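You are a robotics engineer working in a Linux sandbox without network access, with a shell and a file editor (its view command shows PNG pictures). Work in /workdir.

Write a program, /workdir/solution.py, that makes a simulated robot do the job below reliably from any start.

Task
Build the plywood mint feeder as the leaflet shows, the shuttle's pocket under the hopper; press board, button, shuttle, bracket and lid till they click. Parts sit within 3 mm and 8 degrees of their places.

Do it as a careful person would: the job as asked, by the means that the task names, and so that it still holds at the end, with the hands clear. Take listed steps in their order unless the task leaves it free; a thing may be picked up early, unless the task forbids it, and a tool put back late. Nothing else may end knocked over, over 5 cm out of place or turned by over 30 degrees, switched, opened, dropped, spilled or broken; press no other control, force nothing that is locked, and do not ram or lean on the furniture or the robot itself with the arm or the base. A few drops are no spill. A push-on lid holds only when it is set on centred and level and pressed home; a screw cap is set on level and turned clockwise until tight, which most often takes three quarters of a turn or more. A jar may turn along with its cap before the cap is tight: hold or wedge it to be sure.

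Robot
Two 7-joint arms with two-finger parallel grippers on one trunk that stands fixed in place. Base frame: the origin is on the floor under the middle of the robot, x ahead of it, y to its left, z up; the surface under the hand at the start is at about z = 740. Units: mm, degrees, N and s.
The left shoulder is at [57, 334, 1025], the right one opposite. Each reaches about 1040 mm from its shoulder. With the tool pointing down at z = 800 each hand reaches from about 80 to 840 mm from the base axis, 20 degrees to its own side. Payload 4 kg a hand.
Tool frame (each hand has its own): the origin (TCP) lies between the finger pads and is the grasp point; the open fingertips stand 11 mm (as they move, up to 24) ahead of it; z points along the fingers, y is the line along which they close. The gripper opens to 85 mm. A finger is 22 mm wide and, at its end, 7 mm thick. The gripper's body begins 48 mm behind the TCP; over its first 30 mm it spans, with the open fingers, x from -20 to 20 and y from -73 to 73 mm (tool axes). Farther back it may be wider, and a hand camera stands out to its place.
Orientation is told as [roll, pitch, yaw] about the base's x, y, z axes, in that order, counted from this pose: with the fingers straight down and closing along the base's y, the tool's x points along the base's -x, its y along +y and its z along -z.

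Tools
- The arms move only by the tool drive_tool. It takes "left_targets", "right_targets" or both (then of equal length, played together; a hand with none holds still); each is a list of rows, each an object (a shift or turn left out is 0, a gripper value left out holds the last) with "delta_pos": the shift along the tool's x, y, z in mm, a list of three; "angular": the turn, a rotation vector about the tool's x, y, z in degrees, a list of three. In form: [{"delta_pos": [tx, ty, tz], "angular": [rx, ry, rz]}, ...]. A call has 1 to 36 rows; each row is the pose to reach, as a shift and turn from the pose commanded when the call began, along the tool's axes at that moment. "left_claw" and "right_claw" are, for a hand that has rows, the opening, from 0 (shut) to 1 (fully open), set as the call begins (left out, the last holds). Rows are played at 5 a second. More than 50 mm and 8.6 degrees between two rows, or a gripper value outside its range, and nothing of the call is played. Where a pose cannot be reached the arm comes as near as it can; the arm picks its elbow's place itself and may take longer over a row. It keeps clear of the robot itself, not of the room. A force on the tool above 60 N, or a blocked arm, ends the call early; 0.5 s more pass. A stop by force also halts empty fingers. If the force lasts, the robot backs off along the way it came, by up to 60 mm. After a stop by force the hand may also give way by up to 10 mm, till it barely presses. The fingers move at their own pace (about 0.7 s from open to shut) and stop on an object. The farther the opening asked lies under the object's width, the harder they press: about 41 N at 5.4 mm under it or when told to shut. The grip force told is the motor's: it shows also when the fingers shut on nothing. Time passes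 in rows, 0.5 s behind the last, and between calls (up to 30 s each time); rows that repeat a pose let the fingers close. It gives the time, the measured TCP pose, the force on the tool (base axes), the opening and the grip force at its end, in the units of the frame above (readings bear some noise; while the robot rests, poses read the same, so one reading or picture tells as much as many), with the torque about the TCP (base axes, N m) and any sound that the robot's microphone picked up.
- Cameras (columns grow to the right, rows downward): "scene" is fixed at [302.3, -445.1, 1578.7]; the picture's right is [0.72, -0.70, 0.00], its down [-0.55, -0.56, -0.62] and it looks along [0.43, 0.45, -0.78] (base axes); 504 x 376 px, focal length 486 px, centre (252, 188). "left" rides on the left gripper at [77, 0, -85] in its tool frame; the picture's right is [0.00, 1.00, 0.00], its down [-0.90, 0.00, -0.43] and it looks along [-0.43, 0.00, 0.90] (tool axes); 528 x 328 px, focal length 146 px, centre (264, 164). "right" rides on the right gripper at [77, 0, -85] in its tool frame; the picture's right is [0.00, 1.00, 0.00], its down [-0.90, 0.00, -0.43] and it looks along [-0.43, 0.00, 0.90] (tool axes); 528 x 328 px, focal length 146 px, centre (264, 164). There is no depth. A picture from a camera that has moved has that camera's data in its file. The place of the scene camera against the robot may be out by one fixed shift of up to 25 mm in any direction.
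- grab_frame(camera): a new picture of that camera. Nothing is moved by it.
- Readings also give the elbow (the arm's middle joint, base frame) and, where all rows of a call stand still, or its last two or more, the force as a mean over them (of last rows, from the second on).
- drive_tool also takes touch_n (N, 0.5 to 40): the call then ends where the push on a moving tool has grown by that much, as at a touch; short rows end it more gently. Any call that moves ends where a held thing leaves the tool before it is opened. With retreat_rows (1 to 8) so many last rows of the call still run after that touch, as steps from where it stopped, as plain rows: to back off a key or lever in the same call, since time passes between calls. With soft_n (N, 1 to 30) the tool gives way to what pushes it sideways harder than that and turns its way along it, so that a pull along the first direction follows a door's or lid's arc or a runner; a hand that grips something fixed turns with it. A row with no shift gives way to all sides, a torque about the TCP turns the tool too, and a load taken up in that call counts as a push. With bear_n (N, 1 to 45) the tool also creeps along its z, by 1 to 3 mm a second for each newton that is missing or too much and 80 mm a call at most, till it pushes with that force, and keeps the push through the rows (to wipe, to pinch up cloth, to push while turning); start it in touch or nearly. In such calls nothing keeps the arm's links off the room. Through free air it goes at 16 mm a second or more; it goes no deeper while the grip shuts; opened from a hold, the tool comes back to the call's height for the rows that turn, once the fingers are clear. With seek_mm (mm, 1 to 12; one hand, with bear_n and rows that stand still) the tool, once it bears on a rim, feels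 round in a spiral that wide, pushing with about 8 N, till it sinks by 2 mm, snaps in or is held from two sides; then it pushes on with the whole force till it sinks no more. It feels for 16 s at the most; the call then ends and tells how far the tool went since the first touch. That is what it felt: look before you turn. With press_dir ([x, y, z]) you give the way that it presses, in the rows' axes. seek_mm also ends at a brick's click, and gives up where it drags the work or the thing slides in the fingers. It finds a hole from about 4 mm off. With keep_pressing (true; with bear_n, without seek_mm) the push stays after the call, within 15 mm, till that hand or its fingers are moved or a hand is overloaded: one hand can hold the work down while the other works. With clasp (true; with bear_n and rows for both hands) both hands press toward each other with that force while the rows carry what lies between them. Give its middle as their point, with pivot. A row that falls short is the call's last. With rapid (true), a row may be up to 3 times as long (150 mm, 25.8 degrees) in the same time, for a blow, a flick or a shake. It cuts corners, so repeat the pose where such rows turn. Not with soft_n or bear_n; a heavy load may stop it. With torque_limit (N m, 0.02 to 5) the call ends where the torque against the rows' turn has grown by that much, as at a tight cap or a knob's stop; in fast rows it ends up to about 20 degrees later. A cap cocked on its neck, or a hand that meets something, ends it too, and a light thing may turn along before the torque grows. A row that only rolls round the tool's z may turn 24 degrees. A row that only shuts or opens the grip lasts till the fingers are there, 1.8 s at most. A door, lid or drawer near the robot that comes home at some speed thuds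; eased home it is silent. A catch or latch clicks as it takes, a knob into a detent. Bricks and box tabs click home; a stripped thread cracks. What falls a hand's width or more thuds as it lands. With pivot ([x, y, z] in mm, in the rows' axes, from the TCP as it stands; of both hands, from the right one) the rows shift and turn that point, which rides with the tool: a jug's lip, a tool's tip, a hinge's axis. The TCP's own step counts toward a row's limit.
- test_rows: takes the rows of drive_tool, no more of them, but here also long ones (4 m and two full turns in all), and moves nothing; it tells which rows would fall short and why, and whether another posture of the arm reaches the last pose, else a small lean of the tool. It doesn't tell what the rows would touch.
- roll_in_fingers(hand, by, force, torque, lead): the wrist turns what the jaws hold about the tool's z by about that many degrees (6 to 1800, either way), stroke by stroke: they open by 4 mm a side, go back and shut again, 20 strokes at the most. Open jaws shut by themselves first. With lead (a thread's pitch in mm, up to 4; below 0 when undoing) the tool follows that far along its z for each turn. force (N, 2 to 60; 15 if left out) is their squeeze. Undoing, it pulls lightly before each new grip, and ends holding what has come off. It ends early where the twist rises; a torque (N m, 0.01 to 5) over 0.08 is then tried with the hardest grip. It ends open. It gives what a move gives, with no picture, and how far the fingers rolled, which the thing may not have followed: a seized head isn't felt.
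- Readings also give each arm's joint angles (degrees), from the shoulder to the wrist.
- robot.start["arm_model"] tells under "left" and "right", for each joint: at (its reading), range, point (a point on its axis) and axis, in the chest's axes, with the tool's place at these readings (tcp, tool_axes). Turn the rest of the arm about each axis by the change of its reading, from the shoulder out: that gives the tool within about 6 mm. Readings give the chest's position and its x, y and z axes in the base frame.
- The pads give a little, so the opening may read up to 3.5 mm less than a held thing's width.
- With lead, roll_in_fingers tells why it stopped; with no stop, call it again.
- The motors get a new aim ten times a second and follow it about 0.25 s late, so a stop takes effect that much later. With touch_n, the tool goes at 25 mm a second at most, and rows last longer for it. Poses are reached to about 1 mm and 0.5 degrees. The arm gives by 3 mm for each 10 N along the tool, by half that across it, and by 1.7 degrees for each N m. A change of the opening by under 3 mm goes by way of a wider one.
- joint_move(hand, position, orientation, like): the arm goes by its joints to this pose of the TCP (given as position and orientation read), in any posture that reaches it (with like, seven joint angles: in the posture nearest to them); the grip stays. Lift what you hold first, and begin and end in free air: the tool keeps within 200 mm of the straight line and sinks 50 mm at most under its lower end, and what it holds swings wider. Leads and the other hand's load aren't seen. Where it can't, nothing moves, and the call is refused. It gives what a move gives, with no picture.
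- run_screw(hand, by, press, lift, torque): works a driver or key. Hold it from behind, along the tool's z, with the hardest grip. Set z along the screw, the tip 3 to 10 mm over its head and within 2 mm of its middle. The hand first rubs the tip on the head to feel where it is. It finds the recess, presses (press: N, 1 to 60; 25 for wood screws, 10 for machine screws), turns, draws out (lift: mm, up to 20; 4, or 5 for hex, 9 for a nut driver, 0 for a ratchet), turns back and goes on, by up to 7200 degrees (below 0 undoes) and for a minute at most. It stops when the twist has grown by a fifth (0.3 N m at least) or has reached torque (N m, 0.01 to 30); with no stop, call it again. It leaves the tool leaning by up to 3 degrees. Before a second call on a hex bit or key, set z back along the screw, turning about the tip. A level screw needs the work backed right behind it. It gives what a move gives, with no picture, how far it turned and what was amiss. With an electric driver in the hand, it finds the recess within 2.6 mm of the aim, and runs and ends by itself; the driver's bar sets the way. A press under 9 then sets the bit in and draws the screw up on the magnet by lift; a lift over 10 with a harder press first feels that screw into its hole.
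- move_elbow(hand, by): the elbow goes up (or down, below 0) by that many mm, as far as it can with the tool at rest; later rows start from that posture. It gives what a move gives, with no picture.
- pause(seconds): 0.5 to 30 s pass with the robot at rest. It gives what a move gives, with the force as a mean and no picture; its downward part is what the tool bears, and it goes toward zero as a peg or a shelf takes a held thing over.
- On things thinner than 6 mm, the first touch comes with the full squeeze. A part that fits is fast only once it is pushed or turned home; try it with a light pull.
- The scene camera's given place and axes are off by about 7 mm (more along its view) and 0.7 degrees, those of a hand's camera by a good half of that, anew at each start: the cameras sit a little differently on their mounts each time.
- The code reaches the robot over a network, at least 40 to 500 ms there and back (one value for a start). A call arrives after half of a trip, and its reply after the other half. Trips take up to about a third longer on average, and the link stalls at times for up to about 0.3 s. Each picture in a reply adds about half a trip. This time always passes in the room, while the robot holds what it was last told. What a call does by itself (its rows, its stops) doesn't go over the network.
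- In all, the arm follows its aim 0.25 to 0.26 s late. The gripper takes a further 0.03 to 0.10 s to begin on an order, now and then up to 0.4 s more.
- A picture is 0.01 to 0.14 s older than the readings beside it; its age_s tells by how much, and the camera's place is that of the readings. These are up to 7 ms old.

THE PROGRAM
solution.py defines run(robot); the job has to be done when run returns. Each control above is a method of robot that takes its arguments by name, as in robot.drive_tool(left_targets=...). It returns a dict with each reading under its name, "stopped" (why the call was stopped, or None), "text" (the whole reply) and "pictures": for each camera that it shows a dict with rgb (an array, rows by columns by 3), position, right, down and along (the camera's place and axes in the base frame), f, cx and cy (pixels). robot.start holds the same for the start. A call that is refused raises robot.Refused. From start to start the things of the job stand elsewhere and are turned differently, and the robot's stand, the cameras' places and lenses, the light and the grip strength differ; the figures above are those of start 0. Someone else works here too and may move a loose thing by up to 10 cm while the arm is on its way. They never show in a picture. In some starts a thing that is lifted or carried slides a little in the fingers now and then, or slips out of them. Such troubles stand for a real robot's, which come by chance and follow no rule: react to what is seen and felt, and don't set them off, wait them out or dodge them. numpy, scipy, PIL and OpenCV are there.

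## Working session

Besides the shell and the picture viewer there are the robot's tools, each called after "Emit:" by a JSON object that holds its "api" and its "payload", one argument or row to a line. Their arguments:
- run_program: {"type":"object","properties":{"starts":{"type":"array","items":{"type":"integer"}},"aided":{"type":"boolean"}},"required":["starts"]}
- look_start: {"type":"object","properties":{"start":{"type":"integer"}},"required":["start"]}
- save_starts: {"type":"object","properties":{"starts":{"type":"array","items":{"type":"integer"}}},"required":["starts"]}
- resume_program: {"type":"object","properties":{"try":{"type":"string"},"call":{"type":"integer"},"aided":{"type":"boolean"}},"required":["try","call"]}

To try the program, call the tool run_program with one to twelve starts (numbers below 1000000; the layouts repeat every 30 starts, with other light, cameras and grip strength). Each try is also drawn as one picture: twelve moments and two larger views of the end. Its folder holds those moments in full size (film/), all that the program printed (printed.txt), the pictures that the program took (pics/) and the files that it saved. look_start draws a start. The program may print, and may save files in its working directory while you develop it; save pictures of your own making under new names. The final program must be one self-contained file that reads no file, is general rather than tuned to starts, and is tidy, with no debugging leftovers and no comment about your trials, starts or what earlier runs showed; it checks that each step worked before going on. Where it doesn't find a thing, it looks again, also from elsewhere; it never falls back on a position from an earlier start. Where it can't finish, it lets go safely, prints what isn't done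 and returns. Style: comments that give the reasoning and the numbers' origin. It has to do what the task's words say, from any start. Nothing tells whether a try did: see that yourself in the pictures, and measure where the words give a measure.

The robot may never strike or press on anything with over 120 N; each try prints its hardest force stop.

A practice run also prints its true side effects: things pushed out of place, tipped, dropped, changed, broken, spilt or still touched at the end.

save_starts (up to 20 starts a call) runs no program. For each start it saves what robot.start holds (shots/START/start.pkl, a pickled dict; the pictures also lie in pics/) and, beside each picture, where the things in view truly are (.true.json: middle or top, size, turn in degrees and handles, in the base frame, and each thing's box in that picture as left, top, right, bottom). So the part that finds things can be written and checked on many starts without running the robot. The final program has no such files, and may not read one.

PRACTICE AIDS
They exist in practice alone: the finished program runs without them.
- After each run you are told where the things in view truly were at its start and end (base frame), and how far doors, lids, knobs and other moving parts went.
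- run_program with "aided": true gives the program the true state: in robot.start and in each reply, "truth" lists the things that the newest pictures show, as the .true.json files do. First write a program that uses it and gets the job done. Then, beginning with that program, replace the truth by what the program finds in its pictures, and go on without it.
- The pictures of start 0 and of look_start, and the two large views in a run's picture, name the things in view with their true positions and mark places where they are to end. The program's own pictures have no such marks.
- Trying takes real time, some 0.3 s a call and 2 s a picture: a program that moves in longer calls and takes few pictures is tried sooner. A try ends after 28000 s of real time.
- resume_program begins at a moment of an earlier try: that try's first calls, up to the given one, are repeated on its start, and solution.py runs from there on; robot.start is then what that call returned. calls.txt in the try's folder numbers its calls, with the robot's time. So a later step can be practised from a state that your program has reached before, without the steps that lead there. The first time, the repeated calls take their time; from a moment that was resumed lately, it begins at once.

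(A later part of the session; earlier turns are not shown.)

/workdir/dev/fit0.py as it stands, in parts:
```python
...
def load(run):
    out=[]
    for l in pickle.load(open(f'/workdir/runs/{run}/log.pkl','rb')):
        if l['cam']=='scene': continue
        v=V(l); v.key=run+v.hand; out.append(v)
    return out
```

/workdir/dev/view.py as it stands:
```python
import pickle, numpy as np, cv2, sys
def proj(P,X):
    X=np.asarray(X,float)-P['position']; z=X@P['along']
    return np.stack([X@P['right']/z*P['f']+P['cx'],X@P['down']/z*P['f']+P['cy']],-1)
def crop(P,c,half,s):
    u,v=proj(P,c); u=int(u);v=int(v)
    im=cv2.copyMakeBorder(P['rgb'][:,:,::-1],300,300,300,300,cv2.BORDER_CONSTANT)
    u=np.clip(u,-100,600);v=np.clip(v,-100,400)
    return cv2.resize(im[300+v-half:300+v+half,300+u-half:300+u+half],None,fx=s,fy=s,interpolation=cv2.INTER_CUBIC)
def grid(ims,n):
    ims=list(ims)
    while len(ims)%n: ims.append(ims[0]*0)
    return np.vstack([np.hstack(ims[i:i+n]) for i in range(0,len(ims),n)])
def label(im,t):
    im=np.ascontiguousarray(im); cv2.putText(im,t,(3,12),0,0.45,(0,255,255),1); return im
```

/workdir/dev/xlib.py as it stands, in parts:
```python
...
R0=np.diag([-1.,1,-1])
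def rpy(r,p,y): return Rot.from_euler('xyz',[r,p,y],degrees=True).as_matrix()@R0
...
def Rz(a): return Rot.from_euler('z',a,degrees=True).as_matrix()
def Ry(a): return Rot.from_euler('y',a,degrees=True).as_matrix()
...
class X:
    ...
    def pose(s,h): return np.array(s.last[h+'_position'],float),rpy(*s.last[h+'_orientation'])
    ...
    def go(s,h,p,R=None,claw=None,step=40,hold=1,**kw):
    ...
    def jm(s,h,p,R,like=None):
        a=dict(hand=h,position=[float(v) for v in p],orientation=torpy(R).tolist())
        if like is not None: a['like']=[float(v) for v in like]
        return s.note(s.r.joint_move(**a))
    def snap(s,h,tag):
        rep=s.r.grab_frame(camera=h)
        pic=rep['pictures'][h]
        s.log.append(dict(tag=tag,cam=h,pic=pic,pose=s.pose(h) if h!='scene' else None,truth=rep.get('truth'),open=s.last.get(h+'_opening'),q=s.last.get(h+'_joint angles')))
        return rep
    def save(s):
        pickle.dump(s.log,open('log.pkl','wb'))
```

```bash
cd /workdir; cat > /tmp/v7.py <<'E'
import sys; sys.path.insert(0,'dev')
from view import *
L=pickle.load(open('runs/007_start2/log.pkl','rb'))
print([l['tag'] for l in L])
ims=[label(l['pic']['rgb'][:,:,::-1].copy(),l['tag']) for l in L if l['tag'].startswith(('wall','basel','end','fingers'))]
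cv2.imwrite('/tmp/a.png',grid(ims,3))
ims=[label(l['pic']['rgb'][:,:,::-1].copy(),l['tag']) for l in L if l['tag'].startswith(('tower','posts','ring','socket'))]
cv2.imwrite('/tmp/b.png',grid(ims[:12],3))
E
python3 /tmp/v7.py; sed -n 95,135p runs/007_start2/calls.txt | cut -c1-200
```

```text
['fingers1', 'fingers0.7', 'fingers0.35', 'fingers0', 'tower_-20_0', 'tower_-20_25', 'tower_-90_0', 'tower_-90_25', 'posts_-20_0', 'posts_-20_25', 'posts_-100_0', 'posts_-100_25', 'ring_-20_0', 'ring_-20_25', 'ring_-100_0', 'ring_-100_25', 'socket_-20_0', 'socket_-20_25', 'socket_-100_0', 'socket_-100_25', 'wallhand', 'wallside', 'wallside2', 'wallback', 'baselift', 'end']
95 162.0 s grab_frame
96 163.2 s drive_tool
97 166.4 s drive_tool
98 168.8 s drive_tool
99 170.0 s drive_tool
100 171.1 s drive_tool
101 172.9 s drive_tool
102 175.3 s drive_tool
103 175.4 s grab_frame
104 177.1 s drive_tool
105 179.7 s drive_tool
106 183.3 s drive_tool
107 186.3 s drive_tool
108 186.4 s grab_frame
109 187.7 s drive_tool
110 187.8 s grab_frame
111 190.9 s drive_tool
112 194.7 s drive_tool
113 196.2 s drive_tool
114 197.0 s drive_tool
115 198.1 s drive_tool
116 198.2 s grab_frame
117 219.0 s drive_tool
118 221.5 s drive_tool
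119 223.1 s drive_tool
120 225.5 s drive_tool
121 227.5 s drive_tool
122 231.7 s drive_tool
123 233.5 s drive_tool
124 236.1 s drive_tool
125 236.2 s grab_frame
126 238.7 s drive_tool
127 241.0 s drive_tool
128 243.0 s drive_tool
129 244.4 s drive_tool
130 244.5 s grab_frame
```

View /tmp/a.png

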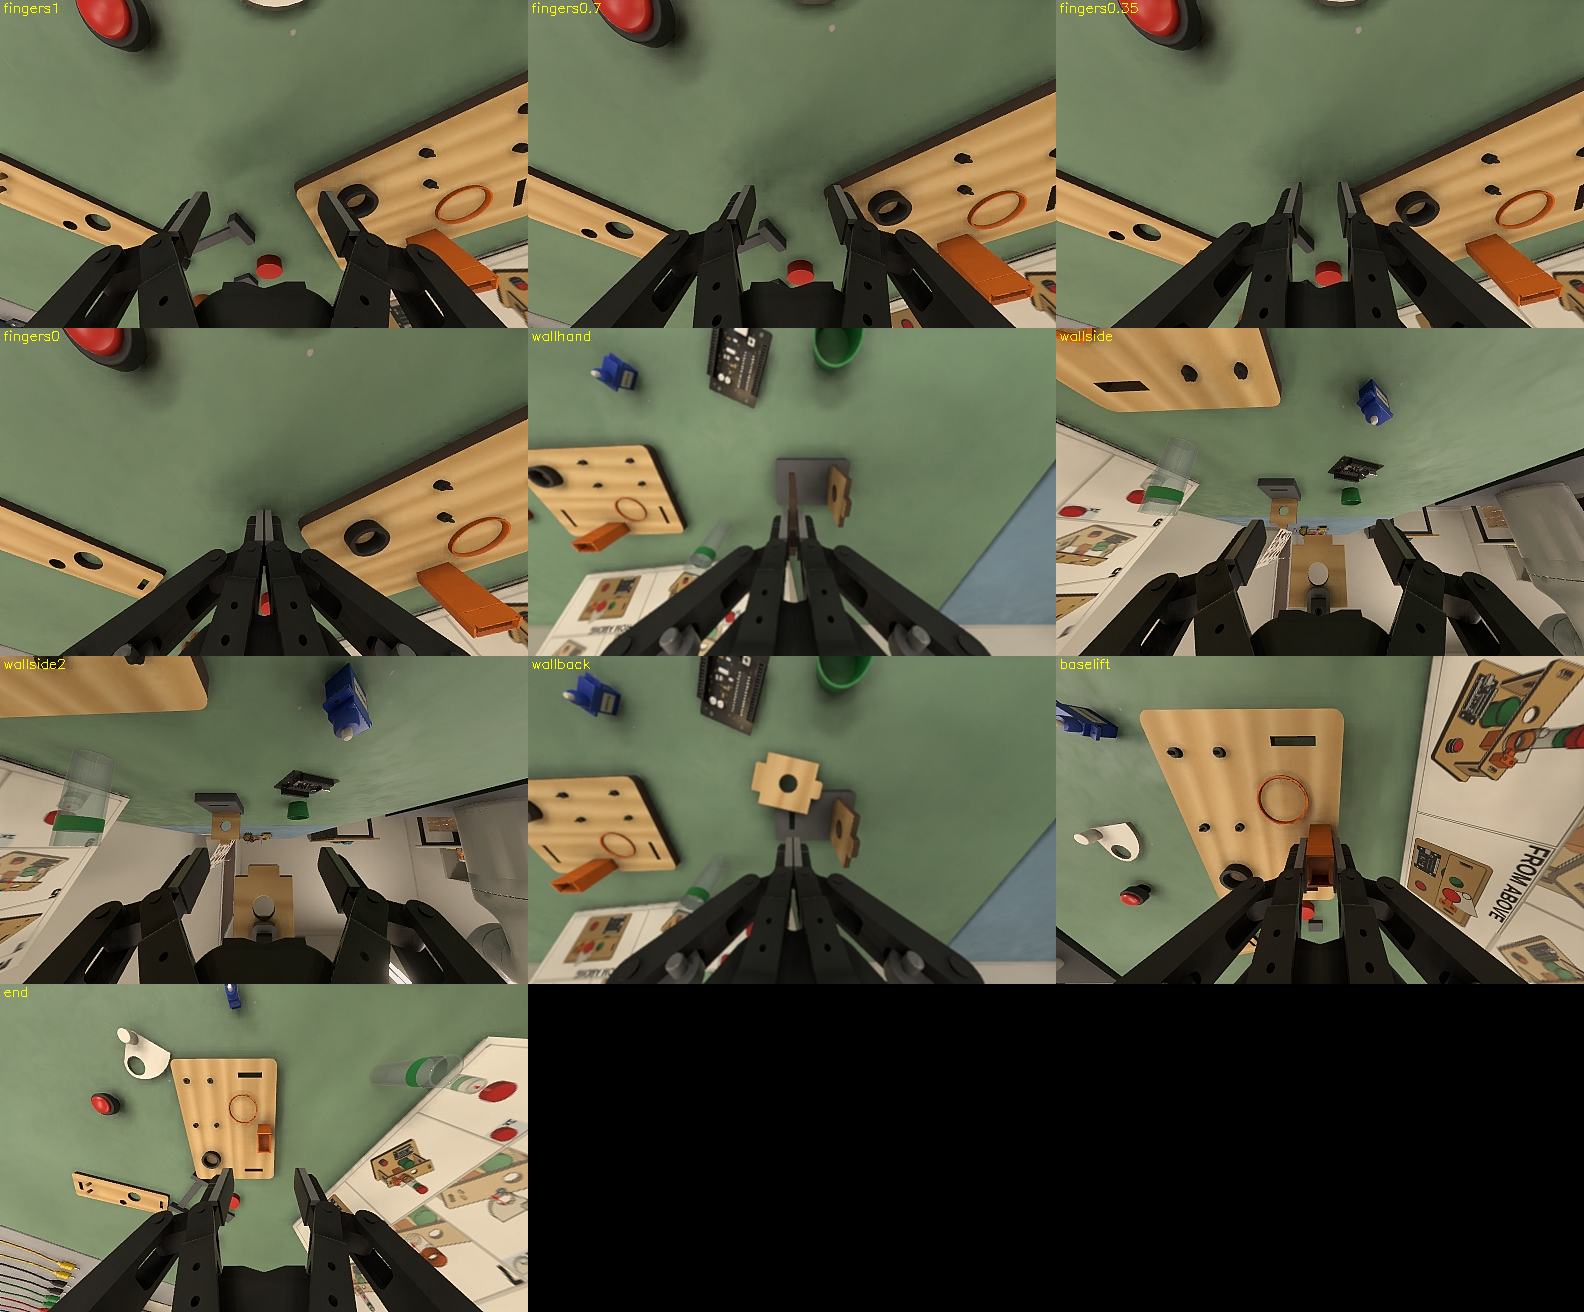

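View /tmp/b.png

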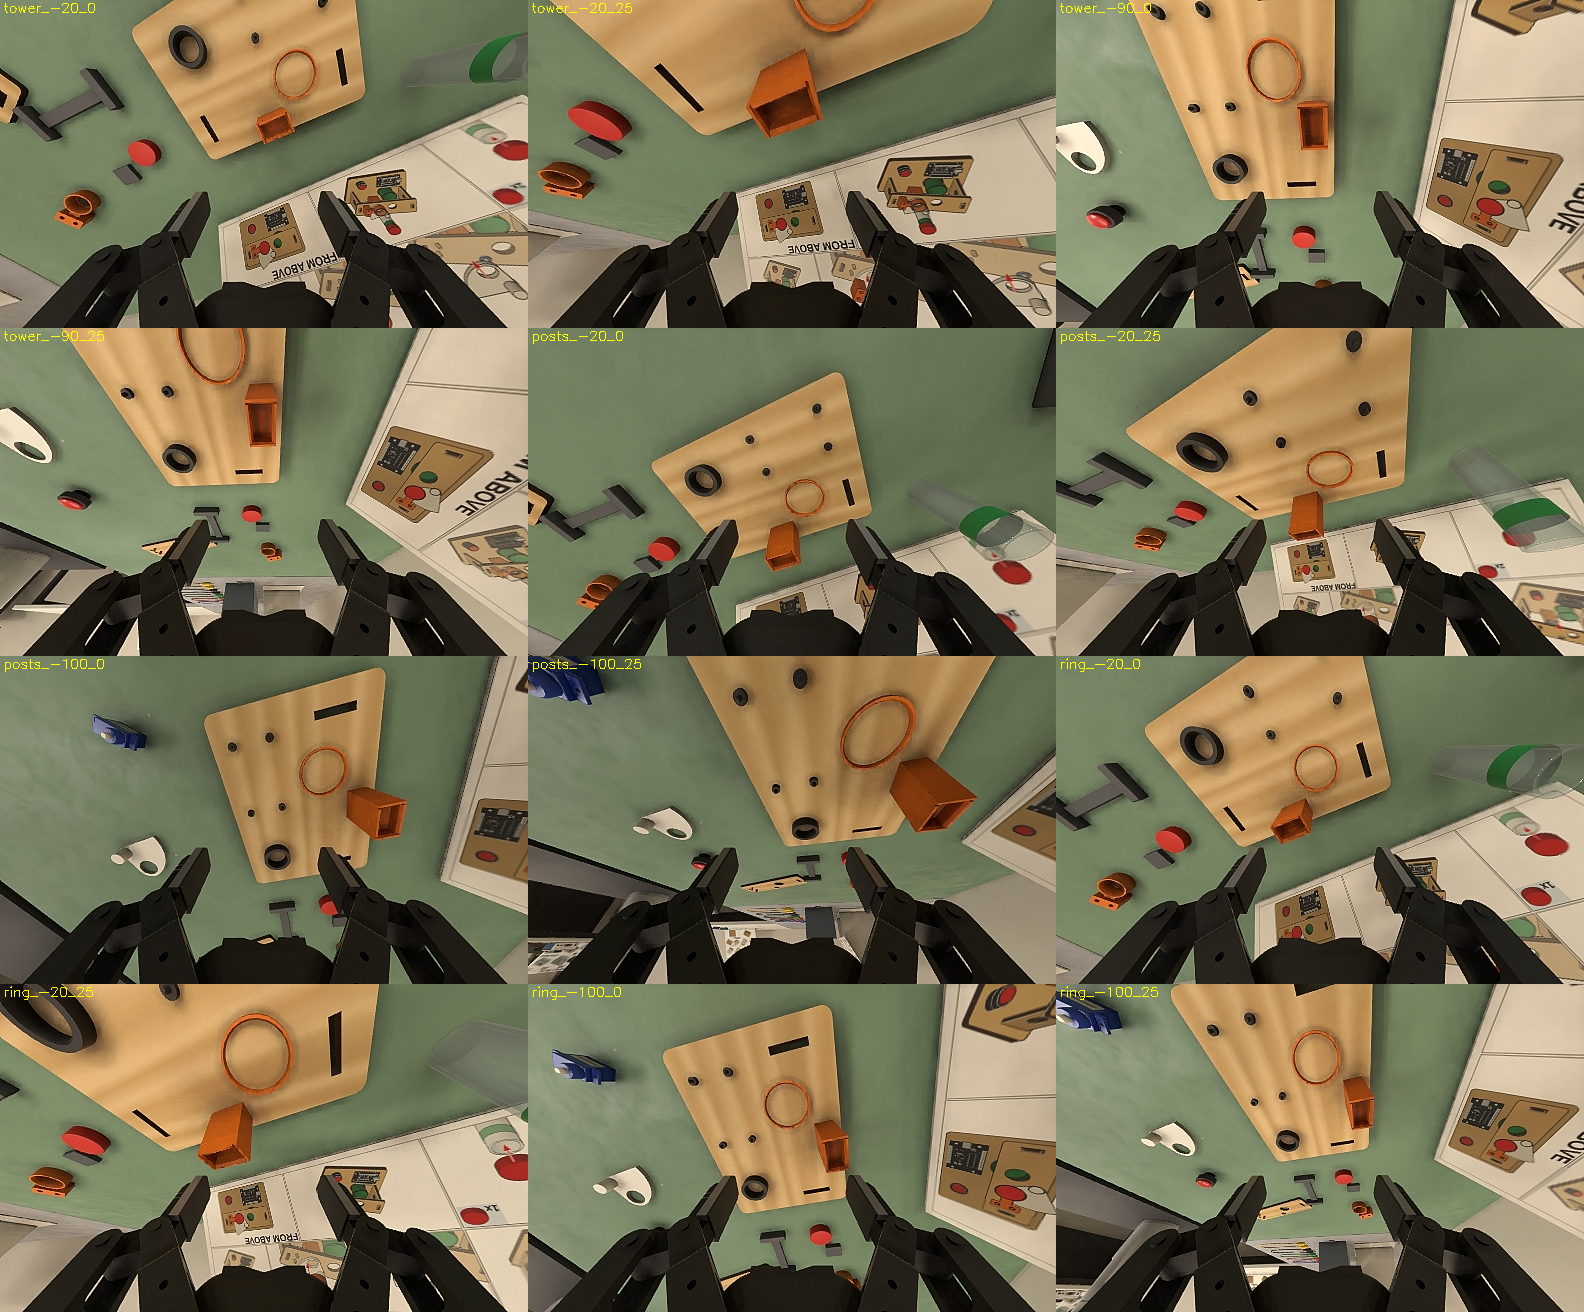

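```bash
cd /workdir; cat dev/m2.py; python3 - <<'E'
import pickle,numpy as np
np.set_printoptions(precision=3,suppress=True,linewidth=200)
D,c=pickle.load(open('dev/m2.pkl','rb'))
for n in D: print(n,{k:round(float(v),2) for k,v in D[n].items()})
print(c)
s=pickle.load(open('shots/2/start.pkl','rb'))
print(s.keys())
import pprint; pprint.pprint(s['arm_model'],width=200,compact=True)
for i in range(20):
    s=pickle.load(open(f'shots/{i}/start.pkl','rb'))
    print(i,s['left_position'],s['left_joint angles'],s['right_position'],s['right_joint angles'],s['chest position'])
E
```

```text
exec(open('/workdir/dev/fit0.py').read())
VS=load('006_start2'); R='006_start2'
D,cals,Ts=pickle.load(open('/workdir/dev/m1.pkl','rb')); DIMS['base']=D['base']; DIMS['deck']=D['deck']
DIMS['base'].update(T=15,th=59,ch=2,cro=21.5,cri=20); DIMS['deck'].update(ph=13,pt=14,prt=2.2)
sel=lambda p:[v for v in VS if v.tag.startswith(p)]
cals[R+'right'][6:]=0
cs=[5,5,5,1,1,1]+[1e-4]*5
flat=[5,5,.01,.01,.01,3]; rnd=[5,5,.01,.01,.01,.01]
Ts[0][2,3]=740;Ts[1][2,3]=740
objs=[dict(name='base',T=Ts[0],views=sel('feeder base'),sig=flat),dict(name='deck',T=Ts[1],views=sel('feeder deck'),sig=flat)]
bundle(objs,cals,{'base':['T','th','cx','cy','cro','cri']},[3,3,2,2],calsig=cs)
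fix=[1e-4]*11
o2=[dict(name='shuttle',T=shift(417,-20,740)@turn(z=-16)@shift(-20.5,6,0),views=sel('mint shuttle'),sig=flat),
dict(name='bracket',T=shift(692,-308,748)@turn(z=-62)@turn(y=-8)@shift(-14,0,-10.5),views=sel('hopper bracket'),sig=[5,5,3,1,5,3]),
dict(name='lid',T=shift(655,-158,740),views=sel('hopper lid'),sig=rnd),
dict(name='button',T=shift(464,-161,740),views=sel('feed button')[:4]+sel('feeder deck_0')+sel('feeder deck_240'),sig=rnd)]
bundle(o2,cals,{},[8,6,4],calsig=fix)
DIMS['shuttle'].update(px=22,py=-23)
bundle(o2,cals,{'shuttle':[k for k in DIMS['shuttle'] if k not in('px',)],'bracket':[k for k in DIMS['bracket'] if k not in('rz1',)],'lid':list(DIMS['lid']),'button':list(DIMS['button'])},[6,4,3,3,2,2,2],calsig=fix)
cv2.imwrite('/workdir/pics/a.png',grid([draw(v,cals[v.key],[(build(o['name'],DIMS[o['name']]),o['T'])],3,195) for o,ks in((o2[0],(0,5)),(o2[1],(0,1,5,7,9)),(o2[2],(1,)),(o2[3],(1,2,3,4))) for k in ks for v in [o['views'][k]]],4))
cl={R+'left':np.zeros(11)}
o3=[dict(name='base',T=objs[0]['T'],views=sel('hopper tube')+sel('feeder wall_0'),sig=[1e-3]*6)]
bundle(o3,cl,{},[8,6,4,3,2,2],calsig=cs)
o3+=[dict(name='board',T=shift(463,233,740)@turn(z=-22)@shift(1,0,0),views=sel('feeder controller'),sig=flat),
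dict(name='servo',T=shift(476,108,740)@turn(z=141),views=sel('micro servo'),sig=flat),
dict(name='cup',T=shift(452,331,740),views=sel('catch cup'),sig=rnd),
dict(name='wall',T=shift(600,290,744)@turn(z=-90),views=sel('feeder wall'),sig=flat),
dict(name='tube',T=shift(685,172,740),views=sel('hopper tube'),sig=rnd)]
bundle(o3,cl,{},[6,4],calsig=cs)
bundle(o3,cl,{k:list(DIMS[k]) for k in('board','servo','cup','wall','tube')},[6,4,3,3,2,2,2],calsig=cs)
cv2.imwrite('/workdir/pics/b.png',grid([draw(v,cl[v.key],[(build(o['name'],DIMS[o['name']]),o['T'])],3,195) for o,ks in((o3[1],(2,3,8)),(o3[2],(1,3)),(o3[3],(1,2)),(o3[4],(1,3,5)),(o3[5],(1,3))) for k in ks for v in [o['views'][k]]],4))
pickle.dump((DIMS,{**cals,**cl}),open('/workdir/dev/m2.pkl','wb'))
base {'L': 190.0, 'W': 140.0, 'T': 14.99, 'r': 7.94, 'sx': 75.88, 'sy': 34.05, 'sw': 6.04, 'sl': 32.22, 'sd': 8.0, 'cx': -30.52, 'cy': 21.89, 'cro': 20.87, 'cri': 20.0, 'ch': 2.0, 'px0': -69.01, 'px1': -7.0, 'py0': -19.97, 'py1': -52.02, 'pr': 3.46, 'ph': 3.51, 'pinr': 1.07, 'pinh': 9.25, 'bx': 51.84, 'by': -35.85, 'bro': 14.8, 'bri': 10.7, 'bh': 10.6, 'tx': 5.54, 'ty': 52.89, 'tl': 28.83, 'tw': 18.08, 'th': 59.65, 'tli': 25.89, 'twi': 15.11, 'td': 17.0}
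deck {'L': 176.0, 'W': 57.96, 'T': 6.0, 'r': 5.09, 'sx': 75.94, 'sw': 6.61, 'sl': 20.61, 'hx': -22.04, 'hy': -4.02, 'hr': 12.37, 'ox': -0.01, 'oy': 18.99, 'orr': 6.89, 'px': 58.03, 'py0': 5.01, 'py1': -12.95, 'pr': 2.85, 'ph': 13.0, 'pt': 14.0, 'prt': 2.2}
shuttle {'T': 4.74, 'H': 17.33, 'hr': 7.37, 'R': 47.32, 'px': 22.0, 'py': -23.02, 'pr': 11.68, 'po': 15.32, 'a1': 34.42, 'hr2': 7.79}
bracket {'ro': 17.45, 'ri': 15.54, 'rz0': 7.11, 'rz1': 21.0, 'lr': 11.7, 'lz': 7.11, 'bx': 35.96, 'bl': 16.03, 'bw': 34.01, 'bh': 19.96, 'nw': 13.83, 'nz0': 7.02, 'nz1': 15.93, 'hx': 36.0, 'hy': 9.0, 'hr': 3.2, 'br': 2.09}
board {'L': 71.7, 'W': 53.45, 'T': 1.7, 'hx': 30.96, 'hy': 16.04, 'hr': 2.07, 'Hy': 23.76, 'Hw': 6.01, 'Hl': 46.63, 'Hx': 0.03, 'Hh': 9.95, 'ux0': -37.48, 'ux1': -22.1, 'uy': -1.62, 'uw': 11.89, 'uh': 8.24}
servo {'L': 22.42, 'W': 11.94, 'H': 21.86, 'eL': 31.62, 'ez0': 16.29, 'ez1': 18.09, 'sx': -5.44, 'br': 5.0, 'bh': 29.53, 'sr': 2.29, 'sh': 33.19}
button {'sr': 8.92, 'sh': 8.73, 'cr': 15.26, 'ch': 17.51, 'rr': 11.58, 'rh': 20.48}
cup {'r0': 18.31, 'r1': 21.92, 'z1': 24.47, 'ro': 22.45, 'H': 29.77, 'ri': 20.66, 'ri0': 17.51}
lid {'r': 16.57, 'H': 11.5}
tube {'r': 14.0, 'H': 84.98, 'b0': 59.91, 'b1': 71.54, 'ri': 12.5}
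wall {'W': 58.14, 'T': 5.84, 'z0': 10.87, 'z1': 69.12, 'H': 78.53, 'tw': 20.0, 'tw1': 15.5, 'hr': 10.85, 'hz': 39.81, 'bw': 31.0}
{'006_start2right': array([ 0.118, -0.08 ,  6.292,  0.122, -0.007,  0.134, -0.   , -0.   , -0.   ,  0.   , -0.   ]), '006_start2left': array([-0.997, -1.086, -2.162, -0.067,  0.1  ,  0.23 , -0.   ,  0.   , -0.   ,  0.   ,  0.   ])}
dict_keys(['stopped', 'text', 'clock', 'left_position', 'left_orientation', 'left_contact_force', 'left_ft_torque', 'left_opening', 'left_finger_force', 'left_joint angles', 'left_elbow', 'right_position', 'right_orientation', 'right_contact_force', 'right_ft_torque', 'right_opening', 'right_finger_force', 'right_joint angles', 'right_elbow', 'chest position', 'chest axes', 'pictures', 'arm_model'])
{'left': {'at': [-16.77, 22.26, -39.43, 87.51, 14.39, 75.4, 155.79],
          'axis': [[0.0, 0.0, -1.0], [-0.2885, 0.9575, 0.0], [0.3626, 0.1093, 0.9255], [0.34, 0.9091, -0.2406], [0.8826, -0.3968, -0.252], [0.41, 0.9121, 0.0], [0.0001, -0.0001, -1.0]],
          'point': [[60.0, 330.0, -128.4], [58.5, 335.1, 0.0], [132.9, 364.2, 194.7], [207.0, 381.4, 390.9], [388.8, 292.9, 340.0], [482.3, 250.7, 313.3], [482.2, 250.6, 145.8]],
          'range': [[-175.0, 175.0], [-126.0, 126.0], [-175.0, 175.0], [2.0, 145.0], [-175.0, 175.0], [-117.0, 117.0], [-175.0, 175.0]],
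          'slides': [False, False, False, False, False, False, False],
          'tcp': [482.2, 250.6, 3.8],
          'tool_axes': [[-1.0, -0.0001, -0.0001], [-0.0001, 1.0, -0.0001], [0.0001, -0.0001, -1.0]]},
 'right': {'at': [12.2, 35.62, -28.33, 67.82, 16.28, 80.34, 141.33],
           'axis': [[0.0, 0.0, 1.0], [-0.2113, 0.9774, 0.0], [-0.5693, -0.1231, -0.8129], [-0.5631, 0.7788, 0.2764], [-0.7697, -0.616, 0.1678], [-0.6248, 0.7808, 0.0001], [0.0, -0.0001, 1.0]],
           'point': [[60.0, -330.0, -128.4], [61.1, -335.3, 0.0], [182.3, -315.6, 171.0], [298.4, -284.7, 343.8], [455.3, -151.4, 310.6], [536.7, -86.0, 292.8], [536.6, -85.8, 125.3]],
           'range': [[-175.0, 175.0], [-126.0, 126.0], [-175.0, 175.0], [2.0, 145.0], [-175.0, 175.0], [-117.0, 117.0], [-175.0, 175.0]],
           'slides': [False, False, False, False, False, False, False],
           'tcp': [536.6, -85.8, -16.7],
           'tool_axes': [[-1.0, 0.0, 0.0], [0.0, 1.0, 0.0001], [0.0, 0.0001, -1.0]]}}
0 [461.7, 286.7, 1030.7] [-39.3, 28.9, -70.0, 91.4, 27.6, 79.2, 146.3] [443.9, -119.2, 1041.7] [4.8, 22.0, -34.8, 84.2, 12.6, 77.8, 139.6] [-0.1, 0.0, 1025.0]
1 [486.8, 241.3, 1035.8] [-4.0, 19.9, -22.1, 85.7, 7.6, 75.9, 161.2] [497.8, -218.4, 1036.6] [-22.6, 32.5, -62.6, 81.9, 28.8, 82.7, 140.2] [0.0, 0.0, 1024.8]
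2 [482.2, 250.6, 1028.6] [-16.8, 22.3, -39.4, 87.5, 14.4, 75.4, 155.8] [536.6, -85.9, 1008.1] [12.2, 35.6, -28.3, 67.8, 16.3, 80.3, 141.3] [0.0, -0.2, 1024.8]
3 [521.5, 153.5, 991.8] [-2.2, 33.0, -39.5, 79.2, 21.0, 75.1, 141.9] [463.6, -284.0, 1017.2] [-41.7, 39.6, -84.7, 92.8, 39.7, 84.4, 133.9] [-0.1, 0.1, 1024.8]
4 [441.3, 129.7, 1071.2] [5.3, 19.5, -32.1, 81.3, 10.3, 82.1, 142.7] [478.3, -258.0, 1083.3] [-33.0, 30.8, -72.8, 79.9, 29.3, 90.1, 142.8] [-0.0, 0.0, 1025.0]
5 [457.1, 50.4, 982.6] [22.4, 28.6, -20.1, 82.6, 10.1, 70.6, 136.4] [465.8, -409.3, 1074.5] [37.8, 24.9, 74.7, 86.5, -24.0, 86.8, -143.1] [-0.1, 0.1, 1024.8]
6 [484.5, 540.4, 1062.2] [-0.3, 25.6, 42.5, 76.0, -17.0, 84.8, -138.6] [525.6, -421.9, 1057.3] [22.4, 29.4, 57.3, 77.0, -24.5, 86.3, -147.1] [0.0, 0.0, 1024.6]
7 [426.3, 172.5, 1088.2] [-0.7, 14.4, -31.3, 84.4, 7.4, 83.4, 149.3] [417.5, -192.8, 1070.2] [-17.1, 15.6, -49.5, 89.6, 12.0, 80.2, 146.6] [0.0, 0.0, 1024.8]
8 [489.9, 234.9, 1037.6] [-4.4, 20.7, -24.1, 84.6, 8.5, 76.5, 159.7] [432.3, -156.2, 1053.9] [-6.4, 19.3, -43.5, 87.2, 13.4, 78.8, 141.9] [-0.0, -0.1, 1024.9]
9 [438.8, 138.0, 1061.3] [-3.0, 21.1, -43.3, 83.7, 14.5, 80.9, 139.4] [508.8, -354.5, 1021.9] [35.9, 28.7, 62.1, 87.1, -25.6, 79.5, -152.1] [-0.2, -0.2, 1024.8]
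10 [517.0, 167.1, 983.0] [-7.9, 34.4, -46.8, 82.0, 25.3, 74.4, 139.3] [465.8, -280.3, 1042.3] [-40.6, 36.5, -82.8, 88.9, 36.3, 86.5, 137.1] [0.1, 0.0, 1024.8]
11 [441.8, 127.0, 1080.5] [7.6, 19.1, -29.3, 79.5, 9.3, 83.7, 143.5] [429.9, -164.0, 1075.6] [-8.8, 18.2, -45.4, 85.0, 12.9, 82.2, 143.1] [-0.0, -0.1, 1024.9]
12 [443.5, 121.9, 1059.5] [7.3, 20.4, -30.7, 82.0, 10.4, 80.4, 141.9] [496.9, -392.0, 1030.9] [33.2, 28.0, 65.2, 87.6, -25.6, 80.7, -146.4] [0.0, 0.1, 1024.9]
13 [471.4, 270.9, 1068.1] [137.8, -44.9, 81.1, 87.0, 44.8, 98.4, 127.9] [444.6, -117.2, 1061.4] [4.1, 21.9, -36.7, 81.0, 13.0, 81.4, 139.2] [0.0, 0.1, 1024.9]
14 [440.2, 132.8, 1067.5] [6.5, 18.9, -29.5, 82.3, 9.3, 81.2, 143.9] [476.2, -375.4, 1038.9] [40.2, 25.7, 70.0, 90.8, -24.4, 80.7, -147.9] [0.0, -0.2, 1024.8]
15 [422.3, 181.8, 1068.9] [-10.5, 15.7, -42.9, 88.4, 10.8, 80.2, 146.8] [494.4, -225.8, 1037.7] [-25.3, 33.5, -66.5, 82.6, 30.6, 83.6, 139.1] [0.1, 0.0, 1024.7]
16 [464.9, 281.3, 1040.2] [-37.1, 27.6, -67.3, 89.4, 25.7, 80.2, 147.7] [444.7, -116.5, 1058.9] [2.7, 22.6, -39.2, 81.2, 14.2, 81.2, 138.1] [-0.1, -0.1, 1024.8]
17 [516.6, 168.7, 1020.9] [-2.2, 29.4, -35.8, 77.9, 17.0, 78.0, 146.6] [495.7, -223.5, 1027.4] [-21.2, 30.1, -56.7, 83.9, 25.3, 79.4, 143.5] [0.0, -0.1, 1024.7]
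18 [451.2, 88.3, 1031.1] [14.2, 24.0, -26.5, 81.6, 10.7, 76.9, 138.9] [463.7, -283.6, 1090.3] [-40.5, 31.4, -80.1, 82.0, 30.9, 91.7, 143.1] [-0.0, 0.0, 1024.7]
19 [510.9, 185.3, 1002.0] [-10.7, 32.0, -47.3, 82.2, 23.6, 76.1, 142.0] [444.2, -313.4, 1074.2] [-49.6, 33.7, -88.1, 88.3, 33.7, 90.3, 142.0] [0.0, -0.1, 1024.9]
```

```bash
cd /workdir; python3 - <<'E'
import json,numpy as np
for i in range(20):
    T={}
    for c in('scene','left','right'):
        for t in json.load(open(f'shots/{i}/pics/000_{c}.true.json'))['things']: T[t['name']]=t
    f=lambda n:(T[n]['centre'],T[n]['yaw'],T[n]['tilt']) if n in T else None
    print(i,'leaf',f('feeder leaflet'),T['feeder leaflet']['size'],'base',f('feeder base')[:2],'deck',f('feeder deck'),'br',f('hopper bracket')[2:])
E
cat > dev/e6.py <<'E'
def run(robot):
    x=X(robot)
    tr={t['name']:t for t in x.truth}
    leaf=tr['feeder leaflet']['centre']
    for h,s in(('left',1),('right',-1)):
        P,R=x.pose(h); x.go(h,[P[0]-30,P[1],1100])
    for h,s in(('left',1),('right',-1)):
        q=x.q(h)
        if q[1]<0 or q[6]<0:
            try:
                rep=x.jm(h,[400,s*300,1100],rpy(0,0,s*45),like=[-20,22,-45,90,15,80,110]); print('jm',rep['text'][-300:])
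            except robot.Refused as e: print('refused',e)
        x.go(h,[330,s*450,1050],rpy(0,0,s*60)); print(h,x.q(h),x.pose(h)[0])
    for h,s in(('left',1),('right',-1)):
        for k,(px,py,pz,yw,tl) in enumerate(((450,120,1080,0,0),(540,150,1060,0,30),(500,380,1080,60,0),(600,330,1060,45,25),
              (600,350,920,90,0),(640,200,920,135,0),(450,330,920,180,0),(450,80,920,90,0))):
            if pz<1000: px=min(px,leaf[0]-260)
            if k==4: x.go(h,[px,s*py,1060],rpy(0,0,s*yw))
            x.go(h,[px,s*py,pz],Rz(s*yw)@Ry(-tl)@R0,step=48,hold=0); x.snap(h,f'{h}{k}'); print(h,k,x.pose(h)[0],x.last[h+'_orientation'],x.q(h),x.last[h+'_elbow'])
        if h=='left':
            rep=robot.test_rows(left_targets=[{'delta_pos':[0,0,100]},{'delta_pos':[0,-700,100]},{'angular':[0,0,170]},{'angular':[0,0,-170]}]); print({k:v for k,v in rep.items() if not k.startswith(('left_','right_'))})
            rep=robot.test_rows(left_targets=[{'delta_pos':[0,0,100]}]); print({k:v for k,v in rep.items() if not k.startswith(('left_','right_'))})
        x.go(h,[330,s*450,1050],rpy(0,0,s*60),step=48)
    if abs(leaf[0]-874)<2 and abs(leaf[1]-87)<2:
        x.go('right',[430,-200,1100],rpy(0,0,-30)); 
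        x.jm('right',[430,-60,1100],Rz(90)@Ry(-60)@R0)
        for yw in(0,45,90,180):
            x.go('left',[430,120,1080],rpy(0,0,yw),claw=1 if yw!=180 else .1); x.snap('right',f'hand{yw}'); x.log[-1]['other']=x.pose('left')
    x.save()
E
cat dev/xlib.py dev/e6.py > solution.py
```

```text
Traceback (most recent call last):
  File "<stdin>", line 7, in <module>
KeyError: 'feeder leaflet'
```

Emit:
{"api": "run_program", "payload": {
  "starts": [2,5,13,0,9,16],
  "aided": true
}}

```text
start 2: the program ran to its end; ended at 79 s after 52 calls; force stops 0; side effects: none; picture: runs/008_start2/film.png
truly, at the start (base frame, mm): feeder base middle [625.0, 17.0, 769.0], turned -90.0 degrees; micro servo middle [476.0, 108.0, 757.0], turned 141.0 degrees; catch cup middle [452.0, 331.0, 755.0], turned -131.0 degrees; feeder wall middle [600.0, 345.0, 783.0], turned -90.0 degrees; feeder wall middle [600.0, 290.0, 783.0], turned -90.0 degrees; feeder deck middle [475.0, -288.0, 747.0], turned -160.0 degrees; hopper tube middle [685.0, 172.0, 782.0], turned 32.0 degrees; feeder controller board middle [463.0, 233.0, 745.0], turned -22.0 degrees; feed button middle [402.0, -112.0, 751.0], turned -168.0 degrees; mint shuttle middle [417.0, -20.0, 749.0], turned -16.0 degrees; hopper bracket middle [692.0, -308.0, 748.0], turned -62.0 degrees; hopper lid middle [655.0, -158.0, 746.0], turned 1.0 degrees; feeder leaflet middle [874.0, 87.0, 873.0], turned -82.0 degrees
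truly, at the end (base frame, mm): feeder base middle [625.0, 17.0, 769.0], turned -90.0 degrees; micro servo middle [476.0, 108.0, 757.0], turned 141.0 degrees; catch cup middle [452.0, 331.0, 755.0], turned -131.0 degrees; feeder wall middle [600.0, 345.0, 783.0], turned -90.0 degrees; feeder wall middle [600.0, 290.0, 783.0], turned -90.0 degrees; feeder deck middle [475.0, -288.0, 747.0], turned -160.0 degrees; hopper tube middle [685.0, 172.0, 782.0], turned 32.0 degrees; feeder controller board middle [463.0, 233.0, 745.0], turned -22.0 degrees; feed button middle [402.0, -112.0, 751.0], turned -168.0 degrees; mint shuttle middle [417.0, -20.0, 749.0], turned -16.0 degrees; hopper bracket middle [692.0, -308.0, 748.0], turned -62.0 degrees; hopper lid middle [655.0, -158.0, 746.0], turned 1.0 degrees
 'catch cup', 'centre': [452.0, 331.0, 755.0], 'size': [45.0, 44.0, 30.0], 'yaw': -131.0, 'tilt': 0, 'foot_top_z': [740.0, 770.0]}, {'name': 'feeder wall', 'centre': [600.0, 345.0, 783.0], 'size': [6.0, 58.0, 78.0], 'yaw': -90.0, 'tilt': 0, 'foot_top_z': [744.0, 822.0]}, {'name': 'feeder wall', 'centre': [600.0, 290.0, 783.0], 'size': [6.0, 58.0, 78.0], 'yaw': -90.0, 'tilt': 0, 'foot_top_z': [744.0, 822.0]}, {'name': 'feeder deck', 'centre': [475.0, -288.0, 747.0], 'size': [176.0, 58.0, 14.0], 'yaw': -160.0, 'tilt': 0, 'foot_top_z': [740.0, 754.0]}, {'name': 'hopper tube', 'centre': [685.0, 172.0, 782.0], 'size': [28.0, 27.0, 85.0], 'yaw': 32.0, 'tilt': 0, 'foot_top_z': [740.0, 825.0]}, {'name': 'feeder controller board', 'centre': [463.0, 233.0, 745.0], 'size': [74.0, 54.0, 10.0], 'yaw': -22.0, 'tilt': 0, 'foot_top_z': [740.0, 750.0]}, {'name': 'feed button', 'centre': [402.0, -112.0, 751.0], 'size': [31.0, 31.0, 23.0], 'yaw': -168.0, 'tilt': 0, 'foot_top_z': [740.0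, 763.0]}, {'name': 'mint shuttle', 'centre': [417.0, -20.0, 749.0], 'size': [55.0, 65.0, 18.0], 'yaw': -16.0, 'tilt': 0, 'foot_top_z': [740.0, 758.0]}, {'name': 'hopper bracket', 'centre': [692.0, -308.0, 748.0], 'size': [62.0, 34.0, 21.0], 'yaw': -62.0, 'tilt': 8, 'foot_top_z': [733.0, 763.0]}, {'name': 'hopper lid', 'centre': [655.0, -158.0, 746.0], 'size': [34.0, 34.0, 12.0], 'yaw': 1.0, 'tilt': 0, 'foot_top_z': [740.0, 752.0]}, {'name': 'feeder leaflet', 'centre': [874.0, 87.0, 873.0], 'size': [420.0, 193.0, 265.0], 'yaw': -82.0, 'tilt': 0, 'foot_top_z': [740.0, 1005.0]}], 'pictures': {}}
right 0 [ 454.9 -124.7 1081.3] [0.1, 0.3, -0.3] [  6.9  21.3 -30.8  76.7  10.5  85.  142.9] [211.9, -318.1, 1417.8]
right 1 [ 540.1 -147.6 1059.4] [-0.2, -30.1, 0.3] [  7.6  12.6 -26.4  99.2  29.6  46.9 131.9] [149.6, -325.3, 1436.2]
right 2 [ 500.1 -378.7 1078.4] [0.1, 0.2, -60.1] [-15.   18.7 -12.2  78.3   3.7  83.4 122.9] [188.0, -367.9, 1423.8]
right 3 [ 599.3 -331.  1060.1] [0.0, -25.1, -45.0] [  2.9  21.7 -12.6  82.7  28.9  65.2 111.1] [215.9, -323.4, 1413.5]
right 4 [ 597.7 -350.2  920.3] [0.2, 0.1, -89.8] [-7.2 37.3 -8.5 77.8  5.5 65.1 88.3] [309.6, -367.7, 1359.8]
right 5 [ 615.6 -197.6  920.5] [0.3, 0.0, -135.3] [15.4 41.   3.7 69.9 -2.3 69.1 33. ] [327.6, -262.7, 1339.7]
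right 6 [ 451.1 -329.1  919. ] [-0.1, 0.2, -179.9] [ 11.4  19.7  15.  108.6  -6.5  52.3   6.9] [202.8, -305.1, 1420.4]
right 7 [449.8 -82.9 918. ] [-0.3, 0.0, -89.7] [25.8 28.5 -9.4 94.2  5.2 57.9 53.5] [243.2, -248.0, 1391.9]

start 5: the program crashed; ended at 0 s after 0 calls; force stops 0; side effects: none; picture: runs/008_start5/film.png
truly, at the start (base frame, mm): feeder base middle [405.0, -81.0, 769.0], turned -172.0 degrees; micro servo middle [657.0, 149.0, 757.0], turned 91.0 degrees; catch cup middle [533.0, 77.0, 755.0], turned 64.0 degrees; feeder wall middle [600.0, 195.0, 783.0], turned -90.0 degrees; feeder wall middle [600.0, 140.0, 783.0], turned -90.0 degrees; feeder deck middle [633.0, -84.0, 747.0], turned -1.0 degrees; hopper tube middle [759.0, -370.0, 782.0], turned 25.0 degrees; feeder controller board middle [383.0, 86.0, 745.0], turned -127.0 degrees; feed button middle [642.0, -224.0, 751.0], turned 133.0 degrees; mint shuttle middle [395.0, -377.0, 749.0], turned -20.0 degrees; hopper bracket middle [472.0, -238.0, 748.0], turned 38.0 degrees; hopper lid middle [332.0, -258.0, 746.0], turned -5.0 degrees
truly, at the end (base frame, mm): feeder base middle [405.0, -81.0, 769.0], turned -172.0 degrees; micro servo middle [657.0, 149.0, 757.0], turned 91.0 degrees; catch cup middle [533.0, 77.0, 755.0], turned 64.0 degrees; feeder wall middle [600.0, 195.0, 783.0], turned -90.0 degrees; feeder wall middle [600.0, 140.0, 783.0], turned -90.0 degrees; feeder deck middle [633.0, -84.0, 747.0], turned -1.0 degrees; hopper tube middle [759.0, -370.0, 782.0], turned 25.0 degrees; feeder controller board middle [383.0, 86.0, 745.0], turned -127.0 degrees; feed button middle [642.0, -224.0, 751.0], turned 133.0 degrees; mint shuttle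 middle [395.0, -377.0, 749.0], turned -20.0 degrees; hopper bracket middle [472.0, -238.0, 748.0], turned 38.0 degrees; hopper lid middle [332.0, -258.0, 746.0], turned -5.0 degrees
Traceback (most recent call last):
  File "solution.py", line 54, in run
    leaf=tr['feeder leaflet']['centre']
         ~~^^^^^^^^^^^^^^^^^^
KeyError: 'feeder leaflet'

start 13: the program crashed; ended at 0 s after 0 calls; force stops 0; side effects: none; picture: runs/008_start13/film.png
truly, at the start (base frame, mm): feeder base middle [588.0, 163.0, 769.0], turned 91.0 degrees; micro servo middle [720.0, 195.0, 757.0], turned 58.0 degrees; catch cup middle [346.0, -16.0, 755.0], turned 58.0 degrees; feeder wall middle [600.0, 345.0, 783.0], turned -90.0 degrees; feeder wall middle [600.0, 290.0, 783.0], turned -90.0 degrees; feeder deck middle [613.0, -242.0, 756.0], turned 95.0 degrees; hopper tube middle [379.0, -240.0, 782.0], turned 74.0 degrees; feeder controller board middle [429.0, 157.0, 745.0], turned -19.0 degrees; feed button middle [779.0, -252.0, 751.0], turned -115.0 degrees; mint shuttle middle [499.0, -207.0, 749.0], turned -123.0 degrees; hopper bracket middle [726.0, 59.0, 748.0], turned -129.0 degrees; hopper lid middle [458.0, 14.0, 746.0], turned 138.0 degrees
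truly, at the end (base frame, mm): feeder base middle [588.0, 163.0, 769.0], turned 91.0 degrees; micro servo middle [720.0, 195.0, 757.0], turned 58.0 degrees; catch cup middle [346.0, -16.0, 755.0], turned 58.0 degrees; feeder wall middle [600.0, 345.0, 783.0], turned -90.0 degrees; feeder wall middle [600.0, 290.0, 783.0], turned -90.0 degrees; feeder deck middle [613.0, -242.0, 756.0], turned 95.0 degrees; hopper tube middle [379.0, -240.0, 782.0], turned 74.0 degrees; feeder controller board middle [429.0, 157.0, 745.0], turned -19.0 degrees; feed button middle [779.0, -252.0, 751.0], turned -115.0 degrees; mint shuttle middle [499.0, -207.0, 749.0], turned -123.0 degrees; hopper bracket middle [726.0, 59.0, 748.0], turned -129.0 degrees; hopper lid middle [458.0, 14.0, 746.0], turned 138.0 degrees
Traceback (most recent call last):
  File "solution.py", line 54, in run
    leaf=tr['feeder leaflet']['centre']
         ~~^^^^^^^^^^^^^^^^^^
KeyError: 'feeder leaflet'

start 0: the program crashed; ended at 0 s after 0 calls; force stops 0; side effects: none; picture: runs/008_start0/film.png
truly, at the start (base frame, mm): feeder base middle [692.0, 16.0, 769.0], turned -82.0 degrees; micro servo middle [888.0, -114.0, 757.0], turned -129.0 degrees; catch cup middle [410.0, 101.0, 755.0], turned 102.0 degrees; feeder wall middle [700.0, 295.0, 783.0], turned -90.0 degrees; feeder wall middle [700.0, 240.0, 783.0], turned -90.0 degrees; feeder deck middle [745.0, -349.0, 747.0], turned -180.0 degrees; hopper tube middle [744.0, 198.0, 782.0], turned 66.0 degrees; feeder controller board middle [783.0, 336.0, 745.0], turned -111.0 degrees; feed button middle [533.0, 66.0, 751.0], turned -129.0 degrees; mint shuttle middle [747.0, -162.0, 749.0], turned -60.0 degrees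; hopper bracket middle [551.0, -184.0, 748.0], turned -60.0 degrees; hopper lid middle [909.0, -202.0, 746.0], turned 130.0 degrees
truly, at the end (base frame, mm): feeder base middle [692.0, 16.0, 769.0], turned -82.0 degrees; micro servo middle [888.0, -114.0, 757.0], turned -129.0 degrees; catch cup middle [410.0, 101.0, 755.0], turned 102.0 degrees; feeder wall middle [700.0, 295.0, 783.0], turned -90.0 degrees; feeder wall middle [700.0, 240.0, 783.0], turned -90.0 degrees; feeder deck middle [745.0, -349.0, 747.0], turned -180.0 degrees; hopper tube middle [744.0, 198.0, 782.0], turned 66.0 degrees; feeder controller board middle [783.0, 336.0, 745.0], turned -111.0 degrees; feed button middle [533.0, 66.0, 751.0], turned -129.0 degrees; mint shuttle middle [747.0, -162.0, 749.0], turned -60.0 degrees; hopper bracket middle [551.0, -184.0, 748.0], turned -60.0 degrees; hopper lid middle [909.0, -202.0, 746.0], turned 130.0 degrees
Traceback (most recent call last):
  File "solution.py", line 54, in run
    leaf=tr['feeder leaflet']['centre']
         ~~^^^^^^^^^^^^^^^^^^
KeyError: 'feeder leaflet'

start 9: the program crashed; ended at 0 s after 0 calls; force stops 0; side effects: none; picture: runs/008_start9/film.png
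truly, at the start (base frame, mm): feeder base middle [589.0, -98.0, 769.0], turned -96.0 degrees; micro servo middle [589.0, 57.0, 757.0], turned 100.0 degrees; catch cup middle [392.0, -20.0, 755.0], turned -151.0 degrees; feeder wall middle [650.0, 195.0, 783.0], turned -90.0 degrees; feeder wall middle [650.0, 140.0, 783.0], turned -90.0 degrees; feeder deck middle [618.0, -395.0, 759.0], turned -89.0 degrees; hopper tube middle [647.0, 50.0, 782.0], turned -87.0 degrees; feeder controller board middle [770.0, 10.0, 745.0], turned -6.0 degrees; feed button middle [673.0, -245.0, 751.0], turned 178.0 degrees; mint shuttle middle [845.0, -474.0, 749.0], turned -17.0 degrees; hopper bracket middle [472.0, -258.0, 748.0], turned -24.0 degrees; hopper lid middle [726.0, -308.0, 746.0], turned -30.0 degrees
truly, at the end (base frame, mm): feeder base middle [589.0, -98.0, 769.0], turned -96.0 degrees; micro servo middle [589.0, 57.0, 757.0], turned 100.0 degrees; catch cup middle [392.0, -20.0, 755.0], turned -151.0 degrees; feeder wall middle [650.0, 195.0, 783.0], turned -90.0 degrees; feeder wall middle [650.0, 140.0, 783.0], turned -90.0 degrees; feeder deck middle [618.0, -395.0, 759.0], turned -89.0 degrees; hopper tube middle [647.0, 50.0, 782.0], turned -87.0 degrees; feeder controller board middle [770.0, 10.0, 745.0], turned -6.0 degrees; feed button middle [673.0, -245.0, 751.0], turned 178.0 degrees; mint shuttle middle [845.0, -474.0, 749.0], turned -17.0 degrees; hopper bracket middle [472.0, -258.0, 748.0], turned -24.0 degrees; hopper lid middle [726.0, -308.0, 746.0], turned -30.0 degrees
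Traceback (most recent call last):
  File "solution.py", line 54, in run
    leaf=tr['feeder leaflet']['centre']
         ~~^^^^^^^^^^^^^^^^^^
KeyError: 'feeder leaflet'

start 16: the program crashed; ended at 0 s after 0 calls; force stops 0; side effects: none; picture: runs/008_start16/film.png
truly, at the start (base frame, mm): feeder base middle [638.0, 63.0, 769.0], turned 161.0 degrees; micro servo middle [659.0, 252.0, 757.0], turned 119.0 degrees; catch cup middle [380.0, 207.0, 755.0], turned 96.0 degrees; feeder wall middle [600.0, 295.0, 783.0], turned -90.0 degrees; feeder wall middle [600.0, 240.0, 783.0], turned -90.0 degrees; feeder deck middle [677.0, -338.0, 751.0], turned -118.0 degrees; hopper tube middle [483.0, 74.0, 782.0], turned -94.0 degrees; feeder controller board middle [429.0, 291.0, 745.0], turned -94.0 degrees; feed button middle [439.0, 9.0, 751.0], turned 11.0 degrees; mint shuttle middle [407.0, -325.0, 749.0], turned 172.0 degrees; hopper bracket middle [417.0, -218.0, 748.0], turned 57.0 degrees; hopper lid middle [742.0, -178.0, 746.0], turned 112.0 degrees
truly, at the end (base frame, mm): feeder base middle [638.0, 63.0, 769.0], turned 161.0 degrees; micro servo middle [659.0, 252.0, 757.0], turned 119.0 degrees; catch cup middle [380.0, 207.0, 755.0], turned 96.0 degrees; feeder wall middle [600.0, 295.0, 783.0], turned -90.0 degrees; feeder wall middle [600.0, 240.0, 783.0], turned -90.0 degrees; feeder deck middle [677.0, -338.0, 751.0], turned -118.0 degrees; hopper tube middle [483.0, 74.0, 782.0], turned -94.0 degrees; feeder controller board middle [429.0, 291.0, 745.0], turned -94.0 degrees; feed button middle [439.0, 9.0, 751.0], turned 11.0 degrees; mint shuttle middle [407.0, -325.0, 749.0], turned 172.0 degrees; hopper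 bracket middle [417.0, -218.0, 748.0], turned 57.0 degrees; hopper lid middle [742.0, -178.0, 746.0], turned 112.0 degrees
Traceback (most recent call last):
  File "solution.py", line 54, in run
    leaf=tr['feeder leaflet']['centre']
         ~~^^^^^^^^^^^^^^^^^^
KeyError: 'feeder leaflet'
```

```bash
ls /workdir/runs
```

```text
002_start7
003_start2
004_start2
005_start2
006_start2
007_start2
008_start0
008_start13
008_start16
008_start2
008_start5
008_start9
```

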